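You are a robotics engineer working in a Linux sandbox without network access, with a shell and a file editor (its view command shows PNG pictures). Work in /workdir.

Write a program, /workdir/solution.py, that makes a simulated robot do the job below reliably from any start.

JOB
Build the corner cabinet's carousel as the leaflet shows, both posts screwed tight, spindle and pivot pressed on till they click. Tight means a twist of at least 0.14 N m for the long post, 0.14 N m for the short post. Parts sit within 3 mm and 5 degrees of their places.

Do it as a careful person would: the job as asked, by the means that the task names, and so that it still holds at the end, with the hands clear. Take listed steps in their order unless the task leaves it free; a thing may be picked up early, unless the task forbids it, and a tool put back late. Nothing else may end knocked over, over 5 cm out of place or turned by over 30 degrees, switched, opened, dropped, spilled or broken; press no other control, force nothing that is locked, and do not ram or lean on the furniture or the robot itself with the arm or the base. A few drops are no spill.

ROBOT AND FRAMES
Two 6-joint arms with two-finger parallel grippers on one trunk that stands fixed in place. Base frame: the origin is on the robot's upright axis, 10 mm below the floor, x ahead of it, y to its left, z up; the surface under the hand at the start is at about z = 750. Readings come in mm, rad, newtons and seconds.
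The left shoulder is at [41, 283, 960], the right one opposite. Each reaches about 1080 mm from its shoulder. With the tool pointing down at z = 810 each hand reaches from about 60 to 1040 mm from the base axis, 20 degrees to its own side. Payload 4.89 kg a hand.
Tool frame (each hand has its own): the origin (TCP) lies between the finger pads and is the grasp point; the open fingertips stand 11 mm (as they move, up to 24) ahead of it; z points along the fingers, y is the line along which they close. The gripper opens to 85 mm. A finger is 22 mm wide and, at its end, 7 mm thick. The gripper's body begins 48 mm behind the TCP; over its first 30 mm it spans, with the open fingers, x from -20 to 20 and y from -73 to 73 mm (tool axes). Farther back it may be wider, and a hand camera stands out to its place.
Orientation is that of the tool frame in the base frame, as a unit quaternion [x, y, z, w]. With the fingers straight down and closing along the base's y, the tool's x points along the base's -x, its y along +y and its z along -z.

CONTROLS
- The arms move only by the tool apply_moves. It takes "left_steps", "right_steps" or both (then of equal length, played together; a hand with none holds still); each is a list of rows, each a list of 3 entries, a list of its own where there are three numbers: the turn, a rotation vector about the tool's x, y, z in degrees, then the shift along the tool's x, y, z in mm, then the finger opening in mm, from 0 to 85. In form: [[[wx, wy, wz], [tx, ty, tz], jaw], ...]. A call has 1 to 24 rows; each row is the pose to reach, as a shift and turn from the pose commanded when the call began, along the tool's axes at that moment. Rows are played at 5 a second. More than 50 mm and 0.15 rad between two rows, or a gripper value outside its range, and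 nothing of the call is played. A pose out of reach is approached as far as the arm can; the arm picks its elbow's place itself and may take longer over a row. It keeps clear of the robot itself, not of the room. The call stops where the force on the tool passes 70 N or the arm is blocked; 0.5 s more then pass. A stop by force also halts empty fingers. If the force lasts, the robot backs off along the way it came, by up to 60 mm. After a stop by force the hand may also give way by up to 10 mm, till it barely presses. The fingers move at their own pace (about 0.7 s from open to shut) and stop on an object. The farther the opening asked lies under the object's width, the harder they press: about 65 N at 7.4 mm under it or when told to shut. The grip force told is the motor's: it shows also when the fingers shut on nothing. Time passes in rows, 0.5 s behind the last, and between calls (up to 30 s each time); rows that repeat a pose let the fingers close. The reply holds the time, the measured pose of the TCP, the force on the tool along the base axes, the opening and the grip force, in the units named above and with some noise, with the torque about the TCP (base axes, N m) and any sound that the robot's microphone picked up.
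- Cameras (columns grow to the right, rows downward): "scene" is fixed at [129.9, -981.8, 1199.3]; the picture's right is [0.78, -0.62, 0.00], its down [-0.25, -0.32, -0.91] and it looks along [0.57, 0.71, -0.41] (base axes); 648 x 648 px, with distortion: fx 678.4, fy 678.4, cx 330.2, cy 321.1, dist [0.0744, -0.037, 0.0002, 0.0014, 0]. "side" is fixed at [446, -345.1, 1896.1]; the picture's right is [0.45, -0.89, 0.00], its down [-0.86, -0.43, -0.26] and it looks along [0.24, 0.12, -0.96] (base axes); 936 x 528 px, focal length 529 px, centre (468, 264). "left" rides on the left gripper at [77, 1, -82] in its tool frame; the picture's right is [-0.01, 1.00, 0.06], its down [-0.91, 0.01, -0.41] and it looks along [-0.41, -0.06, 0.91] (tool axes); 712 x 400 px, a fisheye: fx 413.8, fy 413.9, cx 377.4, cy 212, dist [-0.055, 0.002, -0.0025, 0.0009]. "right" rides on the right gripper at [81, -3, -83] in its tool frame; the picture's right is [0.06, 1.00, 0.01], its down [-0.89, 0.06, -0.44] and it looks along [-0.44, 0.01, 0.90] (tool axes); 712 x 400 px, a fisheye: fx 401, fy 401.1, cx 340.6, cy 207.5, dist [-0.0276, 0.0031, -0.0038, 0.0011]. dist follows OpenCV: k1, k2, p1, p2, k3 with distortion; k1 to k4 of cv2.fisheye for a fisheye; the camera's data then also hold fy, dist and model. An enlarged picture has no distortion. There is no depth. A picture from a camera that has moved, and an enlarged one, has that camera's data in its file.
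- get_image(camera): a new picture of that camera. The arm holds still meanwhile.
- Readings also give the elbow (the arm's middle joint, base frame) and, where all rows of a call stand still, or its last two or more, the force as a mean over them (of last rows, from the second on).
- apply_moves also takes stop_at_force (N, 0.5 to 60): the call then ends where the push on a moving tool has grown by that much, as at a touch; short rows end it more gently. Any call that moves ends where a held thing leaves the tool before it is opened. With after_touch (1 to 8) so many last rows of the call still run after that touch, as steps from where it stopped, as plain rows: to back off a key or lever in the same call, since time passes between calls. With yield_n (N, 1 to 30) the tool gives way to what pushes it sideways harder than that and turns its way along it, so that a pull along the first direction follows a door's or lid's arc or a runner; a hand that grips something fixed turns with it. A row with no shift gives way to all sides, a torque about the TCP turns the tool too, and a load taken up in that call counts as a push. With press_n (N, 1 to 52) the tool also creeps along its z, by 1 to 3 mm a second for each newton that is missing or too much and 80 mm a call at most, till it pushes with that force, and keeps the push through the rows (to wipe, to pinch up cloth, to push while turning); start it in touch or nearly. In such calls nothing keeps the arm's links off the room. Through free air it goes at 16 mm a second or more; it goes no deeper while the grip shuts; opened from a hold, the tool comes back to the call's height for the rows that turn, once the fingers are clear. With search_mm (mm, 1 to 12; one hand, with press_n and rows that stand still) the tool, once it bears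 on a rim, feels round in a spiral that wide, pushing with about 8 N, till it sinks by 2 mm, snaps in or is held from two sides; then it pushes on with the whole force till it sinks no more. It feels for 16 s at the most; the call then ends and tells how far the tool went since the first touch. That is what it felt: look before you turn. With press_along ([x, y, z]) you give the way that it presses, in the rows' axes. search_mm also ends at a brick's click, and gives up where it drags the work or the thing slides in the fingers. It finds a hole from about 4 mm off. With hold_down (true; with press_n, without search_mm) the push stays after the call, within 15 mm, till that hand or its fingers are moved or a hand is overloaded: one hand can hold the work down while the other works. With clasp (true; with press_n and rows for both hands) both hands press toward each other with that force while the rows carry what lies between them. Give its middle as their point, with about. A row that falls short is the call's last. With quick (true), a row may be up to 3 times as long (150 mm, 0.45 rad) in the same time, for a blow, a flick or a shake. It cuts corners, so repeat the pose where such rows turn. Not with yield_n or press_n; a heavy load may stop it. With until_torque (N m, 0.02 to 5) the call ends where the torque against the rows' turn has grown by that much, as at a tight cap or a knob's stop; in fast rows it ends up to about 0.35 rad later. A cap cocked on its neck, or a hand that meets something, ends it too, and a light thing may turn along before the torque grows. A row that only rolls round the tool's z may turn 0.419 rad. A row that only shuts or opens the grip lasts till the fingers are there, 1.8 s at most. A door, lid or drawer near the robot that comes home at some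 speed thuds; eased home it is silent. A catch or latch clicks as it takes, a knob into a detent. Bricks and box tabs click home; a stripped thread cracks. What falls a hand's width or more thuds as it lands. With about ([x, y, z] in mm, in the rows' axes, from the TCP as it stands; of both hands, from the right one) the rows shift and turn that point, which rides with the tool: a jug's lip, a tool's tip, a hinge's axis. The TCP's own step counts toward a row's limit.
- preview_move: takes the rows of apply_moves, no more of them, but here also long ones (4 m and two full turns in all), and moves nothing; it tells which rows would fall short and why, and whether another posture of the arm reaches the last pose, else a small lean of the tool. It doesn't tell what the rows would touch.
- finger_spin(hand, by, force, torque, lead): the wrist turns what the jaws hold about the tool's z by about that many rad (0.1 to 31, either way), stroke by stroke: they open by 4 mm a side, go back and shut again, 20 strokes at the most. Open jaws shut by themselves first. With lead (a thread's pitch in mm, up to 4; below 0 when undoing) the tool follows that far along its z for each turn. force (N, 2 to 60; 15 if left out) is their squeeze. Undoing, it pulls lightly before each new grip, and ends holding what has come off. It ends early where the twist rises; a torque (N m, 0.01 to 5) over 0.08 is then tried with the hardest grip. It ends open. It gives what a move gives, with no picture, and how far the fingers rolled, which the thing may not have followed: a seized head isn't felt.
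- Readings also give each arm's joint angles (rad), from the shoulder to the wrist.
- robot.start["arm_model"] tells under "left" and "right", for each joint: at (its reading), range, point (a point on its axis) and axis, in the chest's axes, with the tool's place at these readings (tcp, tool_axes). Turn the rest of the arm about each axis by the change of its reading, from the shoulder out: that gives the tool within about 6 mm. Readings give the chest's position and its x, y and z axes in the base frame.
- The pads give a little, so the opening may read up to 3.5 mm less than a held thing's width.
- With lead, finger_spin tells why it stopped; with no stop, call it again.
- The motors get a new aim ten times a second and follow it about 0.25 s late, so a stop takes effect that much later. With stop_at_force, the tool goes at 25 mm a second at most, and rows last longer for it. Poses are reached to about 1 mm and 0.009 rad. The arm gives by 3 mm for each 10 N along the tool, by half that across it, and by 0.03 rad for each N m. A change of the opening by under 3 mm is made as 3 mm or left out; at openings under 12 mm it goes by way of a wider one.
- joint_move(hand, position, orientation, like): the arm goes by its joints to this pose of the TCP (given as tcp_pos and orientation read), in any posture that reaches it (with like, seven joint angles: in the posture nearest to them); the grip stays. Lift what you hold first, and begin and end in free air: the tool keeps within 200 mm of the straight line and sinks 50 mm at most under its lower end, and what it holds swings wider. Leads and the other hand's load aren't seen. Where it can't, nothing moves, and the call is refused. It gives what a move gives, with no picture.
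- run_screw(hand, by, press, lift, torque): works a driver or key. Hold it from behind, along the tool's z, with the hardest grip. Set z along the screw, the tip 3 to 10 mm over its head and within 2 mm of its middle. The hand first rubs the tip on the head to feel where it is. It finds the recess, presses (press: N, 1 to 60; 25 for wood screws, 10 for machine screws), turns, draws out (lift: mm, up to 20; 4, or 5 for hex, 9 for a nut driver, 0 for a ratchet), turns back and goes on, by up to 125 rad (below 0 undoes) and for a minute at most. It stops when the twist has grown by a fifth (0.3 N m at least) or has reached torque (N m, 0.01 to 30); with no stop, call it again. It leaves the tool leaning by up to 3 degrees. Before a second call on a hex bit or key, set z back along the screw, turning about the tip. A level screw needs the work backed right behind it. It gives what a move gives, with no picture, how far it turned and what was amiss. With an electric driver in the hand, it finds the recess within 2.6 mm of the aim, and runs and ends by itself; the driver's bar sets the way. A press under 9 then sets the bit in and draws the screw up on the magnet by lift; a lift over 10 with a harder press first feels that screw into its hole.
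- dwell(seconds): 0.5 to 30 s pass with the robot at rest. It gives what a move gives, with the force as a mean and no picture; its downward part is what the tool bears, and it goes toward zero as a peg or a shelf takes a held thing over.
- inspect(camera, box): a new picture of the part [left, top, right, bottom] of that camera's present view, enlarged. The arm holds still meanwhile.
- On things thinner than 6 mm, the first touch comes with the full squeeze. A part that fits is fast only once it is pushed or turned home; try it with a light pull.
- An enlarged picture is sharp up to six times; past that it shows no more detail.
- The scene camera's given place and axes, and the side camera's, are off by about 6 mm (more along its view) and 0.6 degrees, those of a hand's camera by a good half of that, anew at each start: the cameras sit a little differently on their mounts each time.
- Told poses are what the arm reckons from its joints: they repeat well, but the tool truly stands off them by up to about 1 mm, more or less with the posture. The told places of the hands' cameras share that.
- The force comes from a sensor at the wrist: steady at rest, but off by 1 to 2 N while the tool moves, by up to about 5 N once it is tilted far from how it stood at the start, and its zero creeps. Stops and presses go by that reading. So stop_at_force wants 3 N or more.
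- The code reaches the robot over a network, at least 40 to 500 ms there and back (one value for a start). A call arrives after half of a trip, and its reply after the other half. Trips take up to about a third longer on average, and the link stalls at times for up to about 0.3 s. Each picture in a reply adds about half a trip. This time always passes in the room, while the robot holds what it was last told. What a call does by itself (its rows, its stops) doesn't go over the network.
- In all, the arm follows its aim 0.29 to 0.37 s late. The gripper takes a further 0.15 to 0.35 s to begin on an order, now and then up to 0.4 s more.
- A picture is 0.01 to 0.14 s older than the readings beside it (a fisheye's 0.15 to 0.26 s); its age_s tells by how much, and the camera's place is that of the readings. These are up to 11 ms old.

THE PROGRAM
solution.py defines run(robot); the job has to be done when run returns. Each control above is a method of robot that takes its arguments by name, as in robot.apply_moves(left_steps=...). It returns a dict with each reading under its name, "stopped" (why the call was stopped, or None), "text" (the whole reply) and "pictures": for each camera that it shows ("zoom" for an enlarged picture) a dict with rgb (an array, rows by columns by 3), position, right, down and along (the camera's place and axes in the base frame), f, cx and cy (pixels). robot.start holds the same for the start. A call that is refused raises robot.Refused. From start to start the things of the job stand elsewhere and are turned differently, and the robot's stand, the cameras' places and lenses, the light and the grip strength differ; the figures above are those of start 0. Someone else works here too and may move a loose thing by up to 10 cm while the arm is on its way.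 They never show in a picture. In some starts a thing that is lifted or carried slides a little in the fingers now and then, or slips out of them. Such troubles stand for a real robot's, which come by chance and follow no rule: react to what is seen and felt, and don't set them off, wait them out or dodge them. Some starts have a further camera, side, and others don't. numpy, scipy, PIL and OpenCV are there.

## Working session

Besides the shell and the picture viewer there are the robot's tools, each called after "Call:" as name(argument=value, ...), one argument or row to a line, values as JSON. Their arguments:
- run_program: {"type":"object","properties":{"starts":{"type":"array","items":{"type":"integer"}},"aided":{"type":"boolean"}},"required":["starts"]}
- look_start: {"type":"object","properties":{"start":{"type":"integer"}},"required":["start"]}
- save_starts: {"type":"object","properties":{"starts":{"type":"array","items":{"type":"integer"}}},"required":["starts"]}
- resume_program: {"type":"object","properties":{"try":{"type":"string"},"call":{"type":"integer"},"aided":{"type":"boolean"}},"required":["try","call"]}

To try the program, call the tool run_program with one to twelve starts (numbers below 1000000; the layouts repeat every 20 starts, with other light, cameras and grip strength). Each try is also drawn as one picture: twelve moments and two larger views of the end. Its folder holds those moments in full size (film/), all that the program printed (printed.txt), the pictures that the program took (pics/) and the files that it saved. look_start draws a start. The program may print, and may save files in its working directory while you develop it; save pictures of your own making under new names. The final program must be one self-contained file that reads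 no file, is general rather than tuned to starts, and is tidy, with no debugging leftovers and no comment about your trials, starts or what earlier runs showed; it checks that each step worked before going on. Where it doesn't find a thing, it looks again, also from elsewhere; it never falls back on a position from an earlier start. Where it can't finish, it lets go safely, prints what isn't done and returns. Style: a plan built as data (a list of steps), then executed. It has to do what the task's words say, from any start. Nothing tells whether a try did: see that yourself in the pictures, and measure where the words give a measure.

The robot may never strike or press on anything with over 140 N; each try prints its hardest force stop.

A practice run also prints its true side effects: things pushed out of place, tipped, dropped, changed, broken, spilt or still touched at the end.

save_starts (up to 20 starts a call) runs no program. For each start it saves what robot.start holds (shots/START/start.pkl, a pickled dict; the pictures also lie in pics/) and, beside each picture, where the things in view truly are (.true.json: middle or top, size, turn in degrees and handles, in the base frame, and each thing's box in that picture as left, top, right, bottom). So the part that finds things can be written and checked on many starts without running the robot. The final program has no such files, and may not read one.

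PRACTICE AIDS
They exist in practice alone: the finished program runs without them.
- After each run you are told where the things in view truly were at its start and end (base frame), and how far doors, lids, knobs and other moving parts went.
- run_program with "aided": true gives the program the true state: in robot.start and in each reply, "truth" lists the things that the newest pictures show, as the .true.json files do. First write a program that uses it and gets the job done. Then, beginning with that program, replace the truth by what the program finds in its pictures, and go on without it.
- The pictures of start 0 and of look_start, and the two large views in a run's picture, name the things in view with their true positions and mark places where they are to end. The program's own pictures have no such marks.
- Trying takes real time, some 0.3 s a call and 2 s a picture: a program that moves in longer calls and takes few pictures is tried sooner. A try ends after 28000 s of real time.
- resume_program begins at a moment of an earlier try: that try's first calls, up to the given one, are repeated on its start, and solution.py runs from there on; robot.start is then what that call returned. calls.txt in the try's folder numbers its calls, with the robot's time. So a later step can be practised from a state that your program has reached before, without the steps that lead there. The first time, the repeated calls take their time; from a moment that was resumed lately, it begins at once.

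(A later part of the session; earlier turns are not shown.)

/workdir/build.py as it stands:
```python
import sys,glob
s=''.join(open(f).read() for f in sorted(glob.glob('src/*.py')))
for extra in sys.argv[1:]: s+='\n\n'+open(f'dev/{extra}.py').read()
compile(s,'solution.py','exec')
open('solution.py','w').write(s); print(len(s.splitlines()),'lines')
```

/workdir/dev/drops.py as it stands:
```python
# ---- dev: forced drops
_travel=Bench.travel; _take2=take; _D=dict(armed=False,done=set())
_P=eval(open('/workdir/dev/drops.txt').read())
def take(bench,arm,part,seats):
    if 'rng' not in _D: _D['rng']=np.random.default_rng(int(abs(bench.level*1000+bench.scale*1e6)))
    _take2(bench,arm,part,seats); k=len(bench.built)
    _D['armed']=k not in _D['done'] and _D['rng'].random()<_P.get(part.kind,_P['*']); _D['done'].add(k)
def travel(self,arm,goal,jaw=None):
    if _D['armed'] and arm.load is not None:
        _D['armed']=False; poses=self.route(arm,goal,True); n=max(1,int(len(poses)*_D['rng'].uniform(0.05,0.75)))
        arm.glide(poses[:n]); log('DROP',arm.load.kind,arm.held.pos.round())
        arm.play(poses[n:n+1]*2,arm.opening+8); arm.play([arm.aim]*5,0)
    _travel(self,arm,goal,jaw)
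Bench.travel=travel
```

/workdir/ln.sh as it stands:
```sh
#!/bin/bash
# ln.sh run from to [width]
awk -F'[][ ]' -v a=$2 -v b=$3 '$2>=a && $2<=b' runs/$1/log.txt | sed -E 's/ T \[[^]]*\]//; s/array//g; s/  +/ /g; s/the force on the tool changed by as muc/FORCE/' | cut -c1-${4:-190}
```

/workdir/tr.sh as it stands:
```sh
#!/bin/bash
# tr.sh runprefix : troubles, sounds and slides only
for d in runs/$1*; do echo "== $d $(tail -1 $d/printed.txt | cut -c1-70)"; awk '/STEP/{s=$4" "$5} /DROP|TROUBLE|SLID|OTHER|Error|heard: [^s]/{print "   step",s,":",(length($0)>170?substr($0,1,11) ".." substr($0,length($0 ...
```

Call:
run_program(
  starts=[43,47,63,40],
  aided=true,
)

```text
start 43: the program ran to its end; ended at 1743 s after 668 calls; force stops 0; side effects: none; picture: runs/018_start43/film.png
truly, at the start (base frame, mm): carousel base middle [616.0, -167.0, 760.0], turned -56.0 degrees; thrust bearing middle [737.0, 173.0, 764.0], turned -80.0 degrees; carousel shelf middle [482.0, 159.0, 757.0], turned -94.0 degrees; shelf divider middle [773.0, -14.0, 768.0], turned 177.0 degrees; shelf divider middle [775.0, 23.0, 768.0], turned 177.0 degrees; shelf divider middle [777.0, 60.0, 768.0], turned 177.0 degrees; shelf divider middle [779.0, 97.0, 768.0], turned 177.0 degrees; lock ring middle [812.0, 146.0, 765.0], turned -47.0 degrees; spacer sleeve middle [750.0, 278.0, 790.0], turned 0.0 degrees; thrust bearing middle [879.0, -384.0, 764.0], turned 10.0 degrees; carousel shelf middle [619.0, -529.0, 757.0], turned -50.0 degrees; shelf divider middle [822.0, -231.0, 768.0], turned -149.0 degrees; shelf divider middle [841.0, -263.0, 768.0], turned -149.0 degrees; shelf divider middle [860.0, -294.0, 768.0], turned -149.0 degrees; shelf divider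 middle [879.0, -326.0, 768.0], turned -149.0 degrees; lock ring middle [947.0, -382.0, 765.0], turned -93.0 degrees
truly, at the end (base frame, mm): carousel base middle [617.0, -166.0, 760.0], turned -60.0 degrees; thrust bearing middle [617.0, -166.0, 774.0], turned -107.0 degrees; carousel shelf middle [617.0, -167.0, 798.0], turned -57.0 degrees; shelf divider middle [553.0, -211.0, 965.0], turned -145.0 degrees; shelf divider middle [572.0, -102.0, 965.0], turned 125.0 degrees; shelf divider middle [683.0, -124.0, 808.0], turned 33.0 degrees; shelf divider middle [574.0, -100.0, 808.0], turned 123.0 degrees; lock ring middle [617.0, -166.0, 981.0], turned -58.0 degrees; spacer sleeve middle [617.0, -166.0, 877.0], turned -42.0 degrees; thrust bearing middle [617.0, -166.0, 931.0], turned 90.0 degrees; carousel shelf middle [617.0, -166.0, 955.0], turned -55.0 degrees; shelf divider middle [551.0, -210.0, 808.0], turned -147.0 degrees; shelf divider middle [660.0, -233.0, 808.0], turned -57.0 degrees; shelf divider middle [681.0, -121.0, 965.0], turned -145.0 degrees; shelf divider middle [662.0, -230.0, 965.0], turned 125.0 degrees; lock ring middle [617.0, -167.0, 823.0], turned -72.0 degrees
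The carousel is built.

start 47: the program ran to its end; ended at 1662 s after 669 calls; force stops 0; side effects: none; picture: runs/018_start47/film.png
truly, at the start (base frame, mm): carousel base middle [462.0, -170.0, 760.0], turned -76.0 degrees; thrust bearing middle [711.0, 92.0, 764.0], turned 159.0 degrees; carousel shelf middle [484.0, 157.0, 757.0], turned -172.0 degrees; shelf divider middle [780.0, -70.0, 767.0], turned -173.0 degrees; shelf divider middle [776.0, -33.0, 767.0], turned -173.0 degrees; shelf divider middle [772.0, 5.0, 767.0], turned -173.0 degrees; shelf divider middle [767.0, 42.0, 767.0], turned -173.0 degrees; lock ring middle [781.0, 131.0, 765.0], turned -166.0 degrees; spacer sleeve middle [707.0, 219.0, 790.0], turned 78.0 degrees; thrust bearing middle [721.0, -443.0, 764.0], turned -159.0 degrees; carousel shelf middle [458.0, -566.0, 757.0], turned -136.0 degrees; shelf divider middle [738.0, -260.0, 767.0], turned -172.0 degrees; shelf divider middle [743.0, -297.0, 767.0], turned -172.0 degrees; shelf divider middle [748.0, -335.0, 767.0], turned -172.0 degrees; shelf divider middle [753.0, -372.0, 767.0], turned -172.0 degrees; lock ring middle [793.0, -431.0, 765.0], turned 6.0 degrees
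truly, at the end (base frame, mm): carousel base middle [462.0, -169.0, 760.0], turned -77.0 degrees; thrust bearing middle [463.0, -170.0, 773.0], turned 128.0 degrees; carousel shelf middle [461.0, -170.0, 798.0], turned -166.0 degrees; shelf divider middle [385.0, -189.0, 969.0], turned -165.0 degrees; shelf divider middle [483.0, -246.0, 969.0], turned 105.0 degrees; shelf divider middle [540.0, -151.0, 808.0], turned 14.0 degrees; shelf divider middle [443.0, -92.0, 808.0], turned 103.0 degrees; lock ring middle [462.0, -169.0, 985.0], turned 164.0 degrees; spacer sleeve middle [462.0, -169.0, 880.0], turned 32.0 degrees; thrust bearing middle [462.0, -169.0, 934.0], turned -124.0 degrees; carousel shelf middle [462.0, -169.0, 959.0], turned 15.0 degrees; shelf divider middle [540.0, -148.0, 969.0], turned -165.0 degrees; shelf divider middle [481.0, -248.0, 808.0], turned -76.0 degrees; shelf divider middle [383.0, -189.0, 808.0], turned -166.0 degrees; shelf divider middle [441.0, -91.0, 969.0], turned -75.0 degrees; lock ring middle [463.0, -169.0, 824.0], turned 35.0 degrees
The carousel is built.

start 63: the program ran to its end; ended at 1694 s after 689 calls; force stops 0; side effects: none; picture: runs/018_start63/film.png
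truly, at the start (base frame, mm): carousel base middle [616.0, -167.0, 760.0], turned -56.0 degrees; thrust bearing middle [737.0, 173.0, 764.0], turned -80.0 degrees; carousel shelf middle [482.0, 159.0, 757.0], turned -94.0 degrees; shelf divider middle [773.0, -14.0, 768.0], turned 177.0 degrees; shelf divider middle [775.0, 23.0, 768.0], turned 177.0 degrees; shelf divider middle [777.0, 60.0, 768.0], turned 177.0 degrees; shelf divider middle [779.0, 97.0, 768.0], turned 177.0 degrees; lock ring middle [812.0, 146.0, 765.0], turned -47.0 degrees; spacer sleeve middle [750.0, 278.0, 790.0], turned 0.0 degrees; thrust bearing middle [879.0, -384.0, 764.0], turned 10.0 degrees; carousel shelf middle [619.0, -529.0, 757.0], turned -50.0 degrees; shelf divider middle [822.0, -231.0, 768.0], turned -149.0 degrees; shelf divider middle [841.0, -263.0, 768.0], turned -149.0 degrees; shelf divider middle [860.0, -294.0, 768.0], turned -149.0 degrees; shelf divider middle [879.0, -326.0, 768.0], turned -149.0 degrees; lock ring middle [947.0, -382.0, 765.0], turned -93.0 degrees
truly, at the end (base frame, mm): carousel base middle [617.0, -167.0, 760.0], turned -57.0 degrees; thrust bearing middle [618.0, -167.0, 774.0], turned -110.0 degrees; carousel shelf middle [618.0, -167.0, 798.0], turned -56.0 degrees; shelf divider middle [552.0, -210.0, 965.0], turned -147.0 degrees; shelf divider middle [573.0, -101.0, 965.0], turned 123.0 degrees; shelf divider middle [683.0, -123.0, 808.0], turned 34.0 degrees; shelf divider middle [574.0, -102.0, 808.0], turned 124.0 degrees; lock ring middle [617.0, -167.0, 981.0], turned -58.0 degrees; spacer sleeve middle [618.0, -166.0, 877.0], turned -40.0 degrees; thrust bearing middle [617.0, -167.0, 931.0], turned 92.0 degrees; carousel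 shelf middle [617.0, -167.0, 955.0], turned -56.0 degrees; shelf divider middle [552.0, -211.0, 808.0], turned -146.0 degrees; shelf divider middle [662.0, -232.0, 808.0], turned -56.0 degrees; shelf divider middle [682.0, -124.0, 965.0], turned -147.0 degrees; shelf divider middle [660.0, -232.0, 965.0], turned 124.0 degrees; lock ring middle [618.0, -167.0, 823.0], turned -73.0 degrees
The carousel is built.

start 40: the program ran to its end; ended at 1671 s after 667 calls; force stops 0; side effects: none; picture: runs/018_start40/film.png
truly, at the start (base frame, mm): carousel base middle [647.0, -164.0, 771.0], turned 101.0 degrees; thrust bearing middle [809.0, 144.0, 775.0], turned 42.0 degrees; carousel shelf middle [611.0, 96.0, 769.0], turned -79.0 degrees; shelf divider middle [825.0, -18.0, 779.0], turned 171.0 degrees; shelf divider middle [831.0, 16.0, 779.0], turned 171.0 degrees; shelf divider middle [836.0, 51.0, 779.0], turned 171.0 degrees; shelf divider middle [841.0, 86.0, 779.0], turned 171.0 degrees; lock ring middle [878.0, 135.0, 776.0], turned 173.0 degrees; spacer sleeve middle [831.0, 262.0, 800.0], turned 54.0 degrees; thrust bearing middle [839.0, -430.0, 775.0], turned 7.0 degrees; carousel shelf middle [626.0, -502.0, 769.0], turned -17.0 degrees; shelf divider middle [851.0, -251.0, 779.0], turned -168.0 degrees; shelf divider middle [858.0, -285.0, 779.0], turned -168.0 degrees; shelf divider middle [866.0, -320.0, 779.0], turned -168.0 degrees; shelf divider middle [873.0, -355.0, 779.0], turned -168.0 degrees; lock ring middle [909.0, -399.0, 776.0], turned 111.0 degrees
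truly, at the end (base frame, mm): carousel base middle [648.0, -164.0, 771.0], turned 99.0 degrees; thrust bearing middle [648.0, -163.0, 784.0], turned 24.0 degrees; carousel shelf middle [648.0, -163.0, 808.0], turned -79.0 degrees; shelf divider middle [663.0, -237.0, 968.0], turned 101.0 degrees; shelf divider middle [633.0, -90.0, 968.0], turned 102.0 degrees; shelf divider middle [721.0, -148.0, 817.0], turned 11.0 degrees; shelf divider middle [633.0, -89.0, 817.0], turned 101.0 degrees; lock ring middle [648.0, -163.0, 983.0], turned 154.0 degrees; spacer sleeve middle [648.0, -164.0, 884.0], turned 20.0 degrees; thrust bearing middle [647.0, -164.0, 935.0], turned 32.0 degrees; carousel shelf middle [648.0, -163.0, 958.0], turned 102.0 degrees; shelf divider middle [574.0, -178.0, 817.0], turned -168.0 degrees; shelf divider middle [663.0, -237.0, 817.0], turned -79.0 degrees; shelf divider middle [721.0, -148.0, 968.0], turned -168.0 degrees; shelf divider middle [573.0, -178.0, 968.0], turned -168.0 degrees; lock ring middle [647.0, -164.0, 832.0], turned -163.0 degrees
The carousel is built.
```

```bash
cd /workdir; ./tr.sh 018 14
```

```text
== runs/018_start40 The carousel is built.
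== runs/018_start43 The carousel is built.
   step 15 divider : [555 1439] HELD divider [0.7, 0.78] d [ 0.3  0.1 -5. ] r [-0.1  0.  -0.3] err [ 0.2 -1.1 -1.5] yaw 0.1 tilt 0 SLID
== runs/018_start47 The carousel is built.
== runs/018_start63 The carousel is built.
   step 2 shelf : [178 430] HELD shelf [0.47, 0.9] d [ 0.4 -0.1 -4.8] r [-0.1 -0.2  0.1] err [ 0.4 -0.  -0.1] yaw 0.2 tilt 1 SLID
   step 4 divider : [229 554] HELD divider [0.78, 0.84] d [ 0.3 -0.5 -4. ] r [-0.1 -0.   0.5] err [ 0.1 -0.4 -1.5] yaw 1.2 tilt 0 SLID
   step 17 spindle : [599 1474] TROUBLE the spindle is not where it was
```

```bash
cd /workdir; cp -r src src_018; python3 build.py hooks drops
```

```text
2093 lines
```

Call:
run_program(
  starts=[101,102,104,106],
  aided=true,
)

```text
start 101: the program ran to its end; ended at 1034 s after 399 calls; force stops 0; side effects: none; picture: runs/019_start101/film.png
truly, at the start (base frame, mm): carousel base middle [578.0, -119.0, 755.0], turned -56.0 degrees; thrust bearing middle [794.0, 214.0, 759.0], turned -138.0 degrees; carousel shelf middle [531.0, 187.0, 752.0], turned 85.0 degrees; shelf divider middle [854.0, 55.0, 762.0], turned -172.0 degrees; shelf divider middle [849.0, 92.0, 762.0], turned -172.0 degrees; shelf divider middle [843.0, 129.0, 762.0], turned -172.0 degrees; shelf divider middle [838.0, 166.0, 762.0], turned -172.0 degrees; lock ring middle [886.0, 219.0, 760.0], turned -110.0 degrees; spacer sleeve middle [717.0, 198.0, 781.0], turned -104.0 degrees; thrust bearing middle [898.0, -301.0, 759.0], turned 179.0 degrees; carousel shelf middle [645.0, -399.0, 752.0], turned -62.0 degrees; shelf divider middle [900.0, -126.0, 762.0], turned -170.0 degrees; shelf divider middle [907.0, -163.0, 762.0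], turned -170.0 degrees; shelf divider middle [914.0, -200.0, 762.0], turned -170.0 degrees; shelf divider middle [920.0, -236.0, 762.0], turned -170.0 degrees; lock ring middle [982.0, -290.0, 760.0], turned -3.0 degrees
truly, at the end (base frame, mm): carousel base middle [579.0, -119.0, 755.0], turned -56.0 degrees; thrust bearing middle [580.0, -119.0, 768.0], turned -77.0 degrees; carousel shelf middle [579.0, -119.0, 793.0], turned 124.0 degrees; shelf divider middle [854.0, 55.0, 762.0], turned -172.0 degrees; shelf divider middle [849.0, 92.0, 762.0], turned -172.0 degrees; shelf divider middle [645.0, -74.0, 803.0], turned 34.0 degrees; shelf divider middle [535.0, -54.0, 803.0], turned 125.0 degrees; lock ring middle [886.0, 219.0, 760.0], turned -110.0 degrees; spacer sleeve middle [717.0, 198.0, 781.0], turned -104.0 degrees; thrust bearing middle [898.0, -301.0, 759.0], turned 179.0 degrees; carousel shelf middle [645.0, -399.0, 752.0], turned -62.0 degrees; shelf divider middle [900.0, -126.0, 762.0], turned -170.0 degrees; shelf divider middle [907.0, -163.0, 762.0], turned -170.0 degrees; shelf divider middle [914.0, -200.0, 762.0], turned -170.0 degrees; shelf divider middle [558.0, -28.0, 796.0], turned 126.0 degrees; lock ring middle [982.0, -290.0, 760.0], turned -3.0 degrees
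Stopped, as no clear way for the left arm. Not fitted: divider, divider, lock ring, sleeve, short post, bearing, shelf, divider, divider, divider, divider, lock ring, spindle, pivot.

start 102: the program ran to its end; ended at 1579 s after 606 calls; force stops 0; side effects: carousel divider6 was dropped, not set down; picture: runs/019_start102/film.png
truly, at the start (base frame, mm): carousel base middle [581.0, -82.0, 760.0], turned 102.0 degrees; thrust bearing middle [669.0, 197.0, 764.0], turned -41.0 degrees; carousel shelf middle [473.0, 191.0, 757.0], turned 169.0 degrees; shelf divider middle [791.0, 68.0, 768.0], turned -154.0 degrees; shelf divider middle [775.0, 101.0, 768.0], turned -154.0 degrees; shelf divider middle [758.0, 134.0, 768.0], turned -154.0 degrees; shelf divider middle [742.0, 167.0, 768.0], turned -154.0 degrees; lock ring middle [727.0, 245.0, 765.0], turned 78.0 degrees; spacer sleeve middle [627.0, 311.0, 791.0], turned -35.0 degrees; thrust bearing middle [822.0, -310.0, 764.0], turned 159.0 degrees; carousel shelf middle [592.0, -356.0, 757.0], turned -153.0 degrees; shelf divider middle [828.0, -115.0, 768.0], turned -168.0 degrees; shelf divider middle [836.0, -151.0, 768.0], turned -168.0 degrees; shelf divider middle [843.0, -187.0, 768.0], turned -168.0 degrees; shelf divider middle [851.0, -224.0, 768.0], turned -168.0 degrees; lock ring middle [903.0, -262.0, 765.0], turned -148.0 degrees
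truly, at the end (base frame, mm): carousel base middle [582.0, -81.0, 760.0], turned 101.0 degrees; thrust bearing middle [583.0, -82.0, 774.0], turned -59.0 degrees; carousel shelf middle [583.0, -81.0, 798.0], turned 102.0 degrees; shelf divider middle [660.0, -64.0, 966.0], turned -168.0 degrees; shelf divider middle [566.0, -4.0, 966.0], turned 103.0 degrees; shelf divider middle [660.0, -64.0, 808.0], turned 13.0 degrees; shelf divider middle [566.0, -4.0, 808.0], turned 103.0 degrees; lock ring middle [582.0, -81.0, 824.0], turned 14.0 degrees; spacer sleeve middle [583.0, -81.0, 878.0], turned -69.0 degrees; thrust bearing middle [583.0, -81.0, 932.0], turned -172.0 degrees; carousel shelf middle [583.0, -81.0, 956.0], turned -78.0 degrees; shelf divider middle [506.0, -98.0, 966.0], turned -167.0 degrees; shelf divider middle [734.0, -157.0, 740.0], turned -78.0 degrees; shelf divider middle [600.0, -158.0, 808.0], turned -78.0 degrees; shelf divider middle [507.0, -98.0, 808.0], turned -168.0 degrees; lock ring middle [904.0, -264.0, 765.0], turned -148.0 degrees
Stopped, as no divider can be brought to its place. Not fitted: divider, lock ring, spindle, pivot.

start 104: the program ran to its end; ended at 1016 s after 424 calls; force stops 0; side effects: none; picture: runs/019_start104/film.png
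truly, at the start (base frame, mm): carousel base middle [572.0, -64.0, 764.0], turned 177.0 degrees; thrust bearing middle [797.0, 184.0, 768.0], turned 77.0 degrees; carousel shelf middle [561.0, 268.0, 761.0], turned -171.0 degrees; shelf divider middle [798.0, -5.0, 772.0], turned 170.0 degrees; shelf divider middle [805.0, 30.0, 772.0], turned 170.0 degrees; shelf divider middle [811.0, 65.0, 772.0], turned 170.0 degrees; shelf divider middle [818.0, 100.0, 772.0], turned 170.0 degrees; lock ring middle [864.0, 173.0, 769.0], turned 7.0 degrees; spacer sleeve middle [812.0, 276.0, 793.0], turned 129.0 degrees; thrust bearing middle [727.0, -399.0, 768.0], turned 72.0 degrees; carousel shelf middle [508.0, -395.0, 761.0], turned -142.0 degrees; shelf divider middle [794.0, -224.0, 772.0], turned 175.0 degrees; shelf divider middle [791.0, -260.0, 772.0], turned 175.0 degrees; shelf divider middle [787.0, -295.0, 772.0], turned 175.0 degrees; shelf divider middle [784.0, -331.0, 772.0], turned 175.0 degrees; lock ring middle [805.0, -404.0, 769.0], turned 116.0 degrees
truly, at the end (base frame, mm): carousel base middle [569.0, -64.0, 764.0], turned 172.0 degrees; thrust bearing middle [797.0, 184.0, 768.0], turned 77.0 degrees; carousel shelf middle [561.0, 268.0, 761.0], turned -171.0 degrees; shelf divider middle [798.0, -5.0, 772.0], turned 170.0 degrees; shelf divider middle [805.0, 30.0, 772.0], turned 170.0 degrees; shelf divider middle [575.0, 11.0, 814.0], turned 86.0 degrees; shelf divider middle [574.0, -4.0, 787.0], turned 175.0 degrees; lock ring middle [864.0, 173.0, 769.0], turned 7.0 degrees; spacer sleeve middle [812.0, 276.0, 793.0], turned 129.0 degrees; thrust bearing middle [570.0, -64.0, 777.0], turned 98.0 degrees; carousel shelf middle [570.0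, -64.0, 801.0], turned -4.0 degrees; shelf divider middle [794.0, -224.0, 772.0], turned 175.0 degrees; shelf divider middle [791.0, -260.0, 772.0], turned 175.0 degrees; shelf divider middle [787.0, -295.0, 772.0], turned 175.0 degrees; shelf divider middle [784.0, -331.0, 772.0], turned 175.0 degrees; lock ring middle [805.0, -404.0, 769.0], turned 116.0 degrees
Stopped, as the divider doesn't sit in its place. Not fitted: divider, divider, divider, divider, lock ring, sleeve, short post, bearing, shelf, divider, divider, divider, divider, lock ring, spindle, pivot.

start 106: the program ran to its end; ended at 4887 s after 1036 calls; force stops 0; side effects: none; picture: runs/019_start106/film.png
truly, at the start (base frame, mm): carousel base middle [448.0, -227.0, 760.0], turned 78.0 degrees; thrust bearing middle [674.0, 63.0, 763.0], turned -118.0 degrees; carousel shelf middle [450.0, 131.0, 757.0], turned 35.0 degrees; shelf divider middle [684.0, -120.0, 767.0], turned 170.0 degrees; shelf divider middle [690.0, -86.0, 767.0], turned 170.0 degrees; shelf divider middle [696.0, -51.0, 767.0], turned 170.0 degrees; shelf divider middle [702.0, -16.0, 767.0], turned 170.0 degrees; lock ring middle [755.0, 45.0, 764.0], turned 64.0 degrees; spacer sleeve middle [695.0, 157.0, 788.0], turned 6.0 degrees; thrust bearing middle [625.0, -486.0, 763.0], turned -175.0 degrees; carousel shelf middle [364.0, -588.0, 757.0], turned -170.0 degrees; shelf divider middle [698.0, -340.0, 767.0], turned 171.0 degrees; shelf divider middle [692.0, -375.0, 767.0], turned 171.0 degrees; shelf divider middle [687.0, -410.0, 767.0], turned 171.0 degrees; shelf divider middle [682.0, -444.0, 767.0], turned 171.0 degrees; lock ring middle [721.0, -516.0, 764.0], turned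 65.0 degrees
truly, at the end (base frame, mm): carousel base middle [450.0, -227.0, 760.0], turned 77.0 degrees; thrust bearing middle [450.0, -227.0, 922.0], turned -151.0 degrees; carousel shelf middle [450.0, -227.0, 945.0], turned -12.0 degrees; shelf divider middle [684.0, -120.0, 767.0], turned 170.0 degrees; shelf divider middle [690.0, -86.0, 767.0], turned 170.0 degrees; shelf divider middle [696.0, -51.0, 767.0], turned 170.0 degrees; shelf divider middle [702.0, -16.0, 767.0], turned 170.0 degrees; lock ring middle [755.0, 45.0, 764.0], turned 64.0 degrees; spacer sleeve middle [450.0, -227.0, 871.0], turned -36.0 degrees; thrust bearing middle [449.0, -226.0, 773.0], turned 147.0 degrees; carousel shelf middle [450.0, -227.0, 796.0], turned -103.0 degrees; shelf divider middle [433.0, -300.0, 805.0], turned -103.0 degrees; shelf divider middle [523.0, -244.0, 805.0], turned -13.0 degrees; shelf divider middle [376.0, -211.0, 805.0], turned 167.0 degrees; shelf divider middle [466.0, -154.0, 805.0], turned 77.0 degrees; lock ring middle [449.0, -227.0, 820.0], turned 53.0 degrees
Stopped, as no shelf was found. Not fitted: shelf, divider, divider, divider, divider, lock ring, spindle, pivot.
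```

```bash
cd /workdir; ./tr.sh 019 26 | cut -c1-150
```

```text
== runs/019_start101 Stopped, as no clear way for the left arm. Not fitted: divider, divide
   step 2 shelf : [191 465] DROP shelf [530. 187. 866.]
   step 2 shelf : [192 467]   l 2  [527.31 191.55 926.91] [-50.5  40.    0.1] F [ 0.5  0.4 -1.5] T [-0.16 -0.01 -0.04] o 54.0 0.1  ['heard: thud']
   step 2 shelf : [193 469] TROUBLE the shelf is not where it was
   step 4 divider : [266 656] DROP divider [843. 129. 819.]
   step 4 divider : [268 660] TROUBLE the divider is not where it was
   step 4 divider : [288 696] TROUBLE the divider is not where it was
   step 5 divider : [336 804] DROP divider [ 704. -172. 1035.]
   step 5 divider : [337 805]   r 2  [ 674.72 -163.5  1088.6 ] [ 5.4 -0.1  0.3] F [ 1.4 -0.3  0.4] T [0.04 0.18 0.03] o 12.2 0.1  ['heard: thud']
   step 5 divider : [338 808] TROUBLE the divider is not where it was
   step 5 divider : [356 878] TROUBLE the divider is not where it was
   step 5 divider : [393 1012] TROUBLE no clear way for the left arm
   step 5 divider : [393 1012] TROUBLE no clear way for the left arm
   step 5 divider : [393 1012] TROUBLE no clear way for the left arm
   step 5 divider : [393 1012] TROUBLE no clear way for the left arm
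   step 5 divider : [393 1012] TROUBLE no clear way for the left arm
   step 5 divider : [393 1012] TROUBLE no clear way for the left arm
   step 5 divider : [393 1012] TROUBLE no clear way for the left arm
== runs/019_start102 Stopped, as no divider can be brought to its place. Not fitted: divide
   step 0 long : [82 214] DROP long post [697. 346. 814.]
   step 0 long : [84 218] TROUBLE the long post is not where it was
   step 9 short : [378 919] DROP short post [ 889. -365.  852.]
   step 9 short : [380 924] TROUBLE the short post is not where it was
   step 14 divider : [569 1441] DROP divider [ 775. -148. 1007.]
   step 14 divider : [570 1443]   r 2  [ 743.79 -146.8  1061.31] [15.1  0.   0. ] F [-0.6 -0.4 -0.8] T [ 0.07 -0.1  -0.02] o 12.0 0.0  ['heard: thud']
   step 14 divider : [571 1445] TROUBLE the divider is not where it was
   step 15 divider : [605 1551] TROUBLE no divider can be brought to its place
   step 15 divider : [605 1551] TROUBLE no divider can be brought to its place
   step 15 divider : [605 1551] TROUBLE no divider can be brought to its place
   step 15 divider : [605 1551] TROUBLE no divider can be brought to its place
   step 15 divider : [605 1551] TROUBLE no divider can be brought to its place
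   step 15 divider : [605 1551] TROUBLE no divider can be brought to its place
   step 15 divider : [605 1551] TROUBLE no divider can be brought to its place
   step 15 divider : [605 1551] TROUBLE no divider can be brought to its place
== runs/019_start104 Stopped, as the divider doesn't sit in its place. Not fitted: divider,
   step 0 long : [80 212] DROP long post [844. 220. 817.]
   step 0 long : [82 216] TROUBLE the long post is not where it was
   step 2 shelf : [264 594] HELD shelf [0.57, 0.64] d [ 0.   0.6 -2.5] r [ 0.1 -0.  -0.1] err [-0.5  0.6 -1.7] yaw 0.3 tilt 3 SLID
   step 3 divider : [292 666] DROP divider [586.  31. 851.]
   step 3 divider : [294 670] TROUBLE the divider is not where it was
   step 3 divider : [307 718] TROUBLE the divider is not where it was
   step 3 divider : [346 823] TROUBLE the divider doesn't sit in its place
   step 3 divider : [358 852] TROUBLE no clear way for the right arm
   step 3 divider : [372 888] TROUBLE the divider doesn't sit in its place
   step 3 divider : [384 917] TROUBLE no clear way for the right arm
   step 3 divider : [398 952] TROUBLE the divider doesn't sit in its place
   step 3 divider : [423 1008] TROUBLE the divider doesn't sit in its place
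== runs/019_start106 Stopped, as no shelf was found. Not fitted: shelf, divider, divider, d
   step 1 bearing : [143 354] DROP bearing [ 589. -435.  971.]
   step 1 bearing : [144 355]   r 2  [ 564.97 -407.77  995.72] [-5.  40.  -0.1] F [ 0.   0.3 -0.8] T [-0.08 -0.11 -0.02] o 55.2 0.0  ['heard: thud']
   step 1 bearing : [145 358] TROUBLE the bearing is not where it was
   step 4 divider : [244 596] DROP divider [ 687. -410.  896.]
   step 4 divider : [245 597]   r 2  [ 686.62 -409.55  947.58] [-8.3 -0.1 -0.1] F [ 0.1  0.6 -0.4] T [-0.08  0.03 -0.01] o 12.0 0.1  ['heard: thud']
   step 4 divider : [246 600] TROUBLE the divider is not where it was
   step 9 short : [396 936] DROP short post [ 563. -409.  973.]
   step 9 short : [397 938]   r 2  [ 548.22 -382.85 1044.48] [2.3 0.1 0.4] F [ 0.1  0.3 -0.1] T [-0.04  0.    0.  ] o 31.6 0.0  ['heard: thud']
   step 9 short : [398 940] TROUBLE the short post is not where it was
   step 11 shelf : [521 1248] DROP shelf [450. 132. 788.]
   step 11 shelf : [523 1252] TROUBLE the shelf is not where it was
   step 11 shelf : [557 1352] TROUBLE the left arm was stopped: out of reach
   step 11 shelf : [581 1519] TROUBLE the right arm was stopped: out of reach
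   step 11 shelf : [637 1912] TROUBLE no shelf was found
   step 11 shelf : [659 2102] TROUBLE the right arm was stopped: out of reach
   step 11 shelf : [715 2493] TROUBLE no shelf was found
   step 11 shelf : [737 2684] TROUBLE the right arm was stopped: out of reach
   step 11 shelf : [793 3075] TROUBLE no shelf was found
   step 11 shelf : [815 3265] TROUBLE the right arm was stopped: out of reach
   step 11 shelf : [871 3656] TROUBLE no shelf was found
   step 11 shelf : [893 3846] TROUBLE the right arm was stopped: out of reach
   step 11 shelf : [931 4111] TROUBLE the shelf is not where it was
   step 11 shelf : [945 4208] TROUBLE the shelf is not where it was
   step 11 shelf : [957 4272] TROUBLE no shelf was found
   step 11 shelf : [979 4462] TROUBLE the right arm was stopped: out of reach
   step 11 shelf : [1035 4854] TROUBLE no shelf was found
```

```bash
cd /workdir; ./ln.sh 019_start106 508 560 170 | grep -v "^\[[0-9 ]*\] [lr] [0-9]* \[" | head -40; ./ln.sh 019_start106 519 528 170; ./ln.sh 019_start106 555 557 250
```

```text
[509 1219] PIN short post [0.9 0.85] [ 450.6 -226.5 926. ] d [ 0.1 0. -0.1] r [ 0. 0. -0.] 
[513 1228] PIN shelf [0.8 0.9] [450.3 131.2 738.4] d [-0. -0.1 0.2] r [-0. -0. 0.] err [ 0.3 0.2 -0.1] yaw 0.0 tilt 0
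[513 1228] GRASP left roll 12 tilt 40 o 56 0.0s
[516 1239] PIN shelf [0.82] [450.3 131.2 738.1] d [ 0. 0. -0.3] r [-0. -0. -0.] err [ 0.3 0.2 -0.4] yaw -0.0 tilt 0
[517 1242] l 8 {'stop_at_force': 6} [443.99 132.16 770.73] [-10.2 39.9 0.3] F [0.4 1.1 1.1] o 56.3 0.0 
[521 1248] DROP shelf [450. 132. 788.]
[523 1252] TROUBLE the shelf is not where it was
[528 1262] STOCK shelf [0.78] next 0.00 11s [(([458., 130., 757.]), 'up')]
[532 1279] PIN shelf [0.83 0.86] [458.3 130.1 738.5] d [0.2 0.2 0.4] r [-0. -0. 0.1] err [ 0.3 0.1 -0. ] yaw 0.2 tilt 0
[532 1279] STEP 11 shelf cpu 359
[536 1294] PIN short post [0.88 0.81] [ 450.3 -226.3 926.4] d [-0.3 0.2 0.4] r [-0. 0. 0.] 
[540 1302] PIN shelf [0.83 0.84] [458.2 129.9 738. ] d [-0.1 -0.2 -0.5] r [-0. -0. -0.] err [ 0.2 -0.1 -0.5] yaw 0.2 tilt 0
[540 1302] GRASP left roll 12 tilt 40 o 56 0.0s
[543 1316] PIN shelf [0.82] [457.9 130. 738.1] d [-0.3 0.2 0.2] r [-0. -0. -0.] err [-0.1 0. -0.4] yaw 0.2 tilt 0
[544 1319] l 8 {'stop_at_force': 6} [452.69 130.56 769.73] [-9.8 40.1 -0.3] F [0.3 1. 0.9] o 56.3 0.2 
[549 1329] HELD shelf [0.86, 0.8] d [-0.1 -0.3 -0.4] r [-0.5 0. 0.2] err [ 0.3 -0. -0. ] yaw -0.2 tilt 1 
[551 1337] l 24 {'stop_at_force': 8} [ 447.82 -222.09 1011.71] [-57.2 39.4 0.2] F [0.3 0.7 0.3] o 44.5 80.6 
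[552 1342] l 19 {'stop_at_force': 8} [ 447.02 -221.89 959.41] [-57. 39.5 0.1] F [0.4 1.3 5.1] o 44.5 80.5 
[557 1352] TROUBLE the left arm was stopped: out of reach
[557 1352] STEP 11 shelf cpu 369
[519 1246] l 3 [444.99 132.06 779.93] [-10. 40.2 -0.1] F [ 0.7 1.1 -1.6] o 44.8 23.3 
[520 1247] l 2 [445.09 132.36 790.33] [-10. 40.2 -0.1] F [ 0.7 1.3 -1.3] o 44.5 82.6 
[521 1248] l 1 [444.09 132.66 821.03] [-10. 40.2 -0.1] F [ 0.6 1. -1.1] o 44.5 83.2 
[521 1248] DROP shelf [450. 132. 788.]
[522 1250] l 2 [444.69 132.36 852.03] [-10. 40.2 -0.1] F [ 1.3 1.2 -0.4] o 53.2 0.0 
[523 1252] l 5 [444.69 132.36 851.83] [-10. 40.2 0. ] F [ 0.9 1.2 -0.1] o 0.0 73.0 
[523 1252] TROUBLE the shelf is not where it was
[524 1255] l 2 [444.69 132.36 851.83] [-10. 40.2 0. ] F [0.8 1. 0. ] o 85.1 0.1 
[525 1257] l 8 [ 351.35 151.14 1109.35] [-20.1 -0.3 -0. ] F [ 0. 0.3 -0.1] o 85.1 0.1 
[527 1262] l 13 [ 307.24 -8.94 1061.38] [39.5 17.8 0.2] F [0. 0. 0.1] o 85.1 0.0 
[528 1262] STOCK shelf [0.78] next 0.00 11s [(([458., 130., 757.]), 'up')]
[555 1349] l 14 [ 396.15 -206.74 1185.25] [-33.8 -0.1 0.1] F [ 0. 0.5 -0.2] o 53.2 0.0 
[557 1352] l 8 [ 295.11 -223.85 1125.72] [-10.3 27.7 -0.2] F [ 0.5 0.6 -0.1] o 53.2 0.0 ['left hand out of reach, approached as far as the arm can: row 6 (row 6: the arm would meet the other arm; short by 14.0 mm and 0.07 rad)']
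[557 1352] TROUBLE the left arm was stopped: out of reach
[557 1352] STEP 11 shelf cpu 369
```

View /workdir/runs/019_start106/film.png

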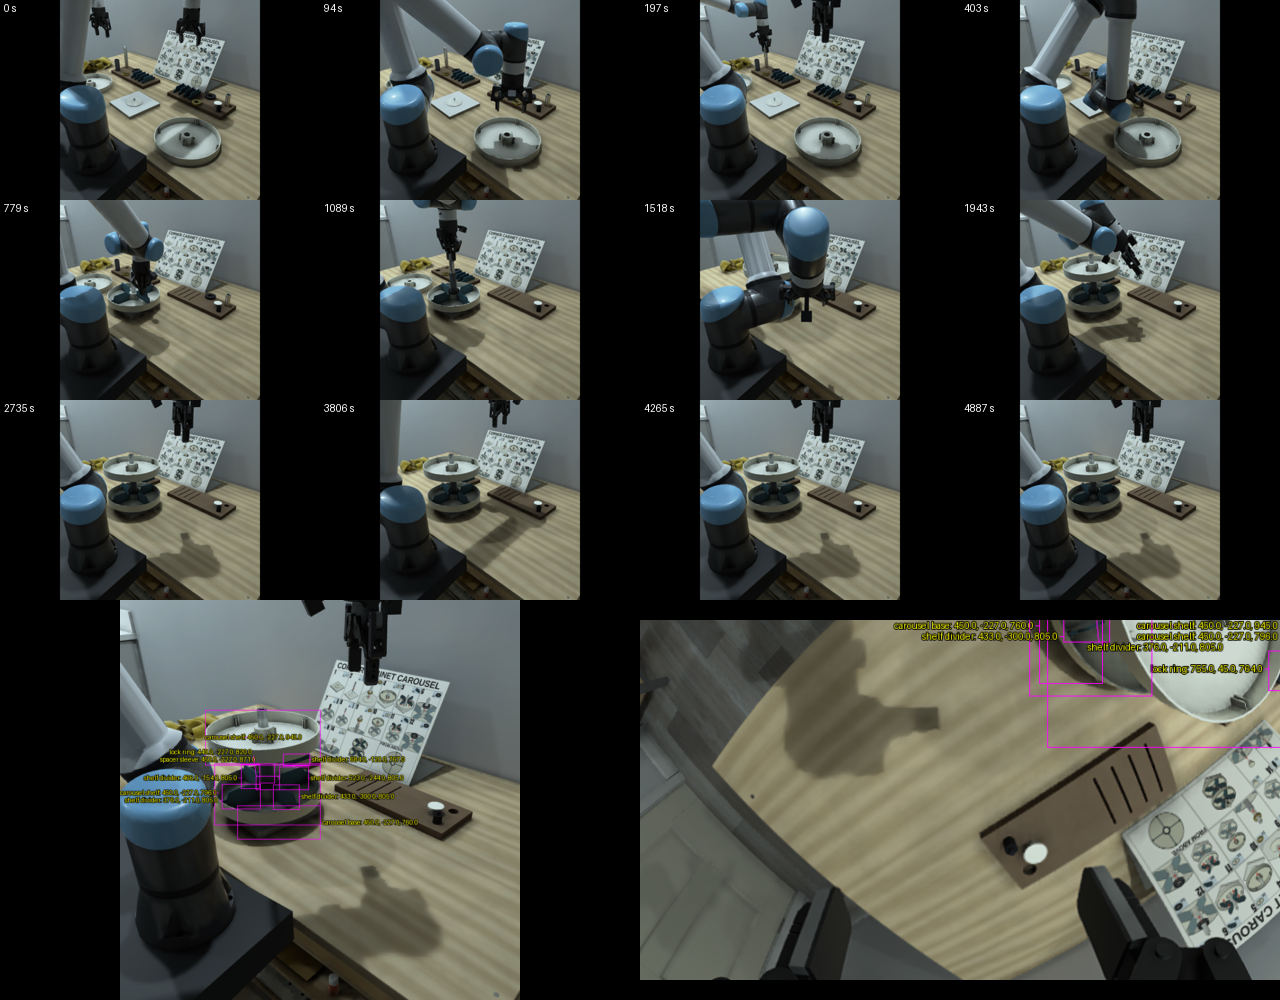

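```bash
cd /workdir; ./ln.sh 019_start101 338 394 190 | grep -E "STOCK|PIN|GRASP|TROUBLE|stop_at|HELD|OTHER" | head -24; ./ln.sh 019_start101 384 392 150; echo; ./ln.sh 019_start104 294 424 190 | grep -E "STOCK|PIN|GRASP|TROUBLE|stop_at|HELD|OTHER" | head -32
```

```text
[338 808] TROUBLE the divider is not where it was
[343 815] STOCK divider [0.82] next 0.52 24s [(([ 623., -152., 791.]), 'LYING')]
[347 847] PIN divider [0.89 0.83] [ 641. -165.7 777.6] d [-0. 0.1 0.5] r [ 0.1 -0. 0.2] err [-0.1 0.7 0.8] yaw 0.6 tilt 58
[347 847] PIN divider [0.07 0.32] [ 600.5 -136.1 778.1] d [-4.5 2.8 1. ] r [ 1.6 3.3 -0.1] err [-3.8 3. -0.2] yaw 0.3 tilt 58
[351 859] PIN divider [0.89 0.84] [ 641.4 -165.7 777.4] d [ 0.4 -0. -0.2] r [ 0.1 -0.1 -0. ] err [0.3 0.6 0.6] yaw 0.6 tilt 58
[351 859] PIN divider [0.07 0.3 ] [ 602.3 -135.7 775.8] d [-2.5 3.3 -1.8] r [ 1.2 1.7 -0.2] err [-2.3 3.6 -1.8] yaw 0.4 tilt 58
[354 872] r 10 {'stop_at_force': 5} [ 677.11 -109.38 810.1 ] [-51.4 0.1 -0. ] F [ 0.1 -0.1 0.9] o 0.0 55.2 
[355 876] r 12 {'stop_at_force': 3.5} [ 642.01 -137.89 810.6 ] [-51.4 0.1 0.1] F [1. 0.1 0.7] o 0.0 55.5 
[356 878] TROUBLE the divider is not where it was
[361 886] PIN divider [0.1 0.38] [722.3 -84.5 775.9] d [80.9 81.2 -1.6] r [ 0.3 1.2 64. ] err [ 57.6 -21.8 -12.5] yaw -7.5 tilt 0
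[366 894] STOCK divider [] next 0.38 26s []
[371 928] STOCK divider [np.float64(0.78)] next 0.39 25s [(([ 625., -159., 778.]), 'LYING')]
[375 964] PIN divider [0.84 0.94] [ 647.7 -173.7 778.1] d [ 0. -0.1 -0.7] r [0.9 1.4 0.1] err [ 0.3 0.8 -0.2] yaw 0.0 tilt 90
[375 964] PIN divider [0.52 0.55] [ 602.9 -144.8 776.7] d [-0.2 -0.3 -2.1] r [-1.9 -3.5 0.1] err [ 0.2 0.7 -0.5] yaw 0.0 tilt 90
[379 972] PIN divider [0.94 0.92] [ 647.7 -173.8 778.6] d [ 0. -0.1 0.4] r [0. 0. 0.] err [0.4 0.7 0.3] yaw 0.0 tilt 90
[379 972] PIN divider [0.51 0.77] [ 602.1 -146.3 778.9] d [-1. -1.6 0.7] r [ 0. -0. -0.1] err [-0.7 -0.8 0.6] yaw -0.1 tilt 90
[379 972] GRASP right roll 49 tilt -0 o 40 0.1s
[382 980] PIN divider [0.95] [ 647.7 -174. 778.3] d [ 0. -0.2 -0.3] r [ 0. 0. -0.1] err [0.4 0.5 0. ] yaw -0.0 tilt 90
[383 984] r 9 {'stop_at_force': 6} [ 603.72 -208.41 800.4 ] [57.1 -0.4 -0.3] F [ 0.7 -0.2 1. ] o 39.9 0.1 
[389 1002] l 16 {'stop_at_force': 5} [ 562.2 38.88 1139.86] [ -0.3 -0.1 -45.3] F [0.4 1.6 0.7] o 20.1 0.1 
[393 1012] TROUBLE no clear way for the left arm
[393 1012] TROUBLE no clear way for the left arm
[393 1012] TROUBLE no clear way for the left arm
[393 1012] TROUBLE no clear way for the left arm
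[384 986] r 2 [ 603.72 -208.31 800.9 ] [57.1 -0.3 -0.5] F [ 0.3 -0.3 2.4] o 35.3 68.7 
[385 987] r 3 [ 603.42 -208.31 810.4 ] [57.1 -0.4 -0.3] F [ 0.1 0. -0.3] o 35.3 68.6 
[386 989] r 5 [ 603.52 -208.21 850.4 ] [57.1 -0.4 -0.3] F [ 0.5 0.2 -0.2] o 35.3 68.4 
[387 994] r 21 [ 487.12 -2.23 1130.57] [-0. -0.2 45.1] F [ 1.1 1.5 -1.4] o 35.0 68.3 
[388 998] l 15 [ 561.79 95.97 1195.57] [ -0.2 -0.2 -44.8] F [0.3 1.8 0.4] o 20.1 0.0 
[389 1002] l 16 {'stop_at_force': 5} [ 562.2 38.88 1139.86] [ -0.3 -0.1 -45.3] F [0.4 1.6 0.7] o 20.1 0.1 
[390 1004] l 2 [ 562.1 38.58 1139.96] [ -0.3 -0.1 -45. ] F [-0.1 0.7 1. ] o 4.2 65.3 
[391 1006] r 2 [ 487.22 -2.13 1130.17] [ 0.2 0.2 45.1] F [ 0.1 3. -0.7] o 44.5 0.0 
[392 1008] r 6 [ 486.74 -59.14 1186.65] [ 0.1 0.4 45. ] F [ 0.1 2.5 -0.1] o 44.5 0.0 

[294 670] TROUBLE the divider is not where it was
[299 680] STOCK divider [0.51] next 0.50 22s [(([743., 6., 770.]), 'up')]
[303 710] PIN divider [0.37 0.66] [748.4 3. 743.1] d [ 5.7 -2.9 -1.8] r [-0. -0. 4.6] err [-49.6 8. -3.5] yaw 3.3 tilt 0
[307 718] PIN divider [0.5 0.32] [759.4 2.1 746.3] d [11. -0.9 3.2] r [ 0. 0. -2.9] err [-38.6 7.1 -0.3] yaw 0.4 tilt 0
[307 718] TROUBLE the divider is not where it was
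[312 727] PIN tray [0.93 0.82] [824.3 133.3 741.5] d [ 0.4 -0.1 0.1] r [ 0. 0. -0.] 
[317 737] STOCK divider [0.5] next 0.49 19s [(([825., 60., 787.]), 'up')]
[321 764] PIN divider [0.72 0.34] [826.1 61.4 763.6] d [1.1 1.1 1.7] r [-0. -0. 1.8] err [15.1 -3.6 17. ] yaw -1.2 tilt 0
[325 772] PIN divider [0.97 0.92] [811. 65.2 745.9] d [-0.4 0. -0.1] r [-0. 0. 0.2] err [ 0. 0.2 -0.7] yaw -0.2 tilt 0
[325 772] GRASP left roll 6 tilt 0 o 15 0.1s
[328 778] PIN divider [0.93] [811.3 65.2 745.9] d [ 0.3 0. -0.1] r [-0. -0. 0.] err [ 0.3 0.2 -0.8] yaw -0.1 tilt 0
[329 782] l 8 {'stop_at_force': 6} [811.34 64.7 798.62] [-10.3 0. -0.1] F [-0.1 -0.5 0.3] o 15.2 0.0 
[336 796] PIN shelf [0.78 0.86] [569.9 -63.3 781.4] d [0.9 0. 0.4] r [-0. 0. 0.] err [-0.1 0.7 -0.8] yaw 0.3 tilt 0
[337 796] HELD divider [0.79, 0.78] d [-0.2 -0.3 0.1] r [ 0. -0. -0.] err [0.1 0.5 0.1] yaw 0.4 tilt 0 
[339 811] l 24 {'stop_at_force': 4} [574.14 11.99 854.42] [-92.8 0. -0.2] F [ 0. -1.2 -0.2] o 3.7 29.3 
[340 815] l 14 {'stop_at_force': 4} [574.04 12.19 840.42] [-92.8 0.1 -0.1] F [0.1 0.4 0.4] o 3.7 30.2 FORCE 
[346 823] PIN divider [0.9 0.89] [573.6 12.2 788.2] d [0.1 0. 3.8] r [ 0. -0. -0.3] err [-0.4 0.2 -0.5] yaw -0.0 tilt 0
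[346 823] TROUBLE the divider doesn't sit in its place
[350 832] PIN divider [0.91 0.93] [574.3 11.7 787.3] d [ 0.7 -0.5 -0.8] r [-0. -0. -0.] err [ 0.3 -0.3 -1.3] yaw -0.1 tilt 0
[350 832] GRASP left roll -71 tilt 12 o 15 0.1s
[353 837] PIN divider [0.92] [573.9 11.6 787.3] d [-0.4 -0.1 -0.1] r [ 0. -0. -0.1] err [-0.1 -0.4 -1.4] yaw -0.1 tilt 0
[354 841] l 9 {'stop_at_force': 6} [574.74 14.29 841.72] [-93.3 12. 0. ] F [ 0.2 -1.4 0. ] o 14.7 0.1 
[358 852] TROUBLE no clear way for the right arm
[362 861] PIN shelf [0.83 0.88] [570. -63.6 781.3] d [ 0.1 -0.3 -0.1] r [-0. -0. -0.6] err [ 0. 0.4 -0.9] yaw -0.3 tilt 0
[363 861] HELD divider [0.81, 0.81] d [ 0.1 0.3 -0.2] r [-0. -0.3 -0.3] err [-0.9 -0.2 3.4] yaw -0.2 tilt 0 
[365 876] l 24 {'stop_at_force': 4} [575.44 13.59 855.52] [-93. 12.3 -0.4] F [ 0.1 -0.9 0.3] o 3.7 29.5 
[366 879] l 14 {'stop_at_force': 4} [575.14 13.9 845.72] [-93. 12.3 -0.4] F [ 0.2 -1. 1.2] o 3.7 29.4 FORCE 
[372 888] PIN divider [0.92 0.94] [574.7 10.1 787.4] d [ 0.3 -1.7 3.1] r [-0. -0. -0.1] err [-0.3 -0.9 -1.3] yaw -0.3 tilt 0
[372 888] TROUBLE the divider doesn't sit in its place
[376 896] PIN divider [0.93 0.93] [574.6 11. 787.7] d [-0.1 0.9 0.3] r [-0. -0. 0.] err [-0.4 0. -0.9] yaw -0.3 tilt 0
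[376 896] GRASP left roll -71 tilt 12 o 15 0.1s
[379 902] PIN divider [0.91] [574.7 10.8 787.7] d [ 0.2 -0.2 -0. ] r [ 0. -0. 0.] err [-0.3 -0.2 -1. ] yaw -0.3 tilt 0
```

```bash
cd /workdir && ./ln.sh 019_start102 571 606 190 | grep -E "STOCK|PIN|GRASP|stop_at|HELD|OTHER" | head -4; ls runs/019_start102/fit_05[78]* runs/019_start101/fit_03[4-9]* runs/019_start104/fit_03[0-4]* | xargs -n1 basename | tr '\n' ' '
```

```text
[576 1454] STOCK divider [0.83] next 0.38 20s [(([ 735., -156., 740.]), 'LYING')]
[580 1482] PIN divider [0.86 0.91] [ 759.8 -150.6 739.7] d [-0.8 0.1 -0. ] r [0. 0. 0.3] err [ 0.1 0.7 -0.3] yaw 0.4 tilt 90
[580 1482] PIN divider [0.52 0.53] [ 708.5 -162.1 739.7] d [-0.6 -0.4 -0. ] r [0. 0. 0.8] err [ 0.2 0.8 -0.3] yaw 0.9 tilt 90
[584 1495] PIN divider [0.62 0.8 ] [ 829.2 -116.9 741.4] d [ 0.8 -2.5 -0.1] r [0. 0. 1.] err [ 0.2 -0.9 -0.2] yaw 0.7 tilt 4
fit_0345_divider.jpg fit_0347_divider.jpg fit_0349_divider.jpg fit_0351_divider.jpg fit_0359_divider.jpg fit_0361_divider.jpg fit_0373_divider.jpg fit_0375_divider.jpg fit_0377_divider.jpg fit_0379_divider.jpg fit_0382_divider.jpg fit_0578_divider.jpg fit_0580_divider.jpg fit_0582_divider.jpg fit_0584_divider.jpg fit_0587_divider.jpg fit_0301_divider.jpg fit_0303_divider.jpg fit_0305_divider.jpg fit_0307_divider.jpg fit_0310_tray.jpg fit_0312_tray.jpg fit_0319_divider.jpg fit_0321_divider.jpg fit_0323_divider.jpg fit_0325_divider.jpg fit_0328_divider.jpg fit_0334_shelf.jpg fit_0336_shelf.jpg fit_0337_held.jpg fit_0344_divider.jpg fit_0346_divider.jpg fit_0348_divider.jpg 
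```

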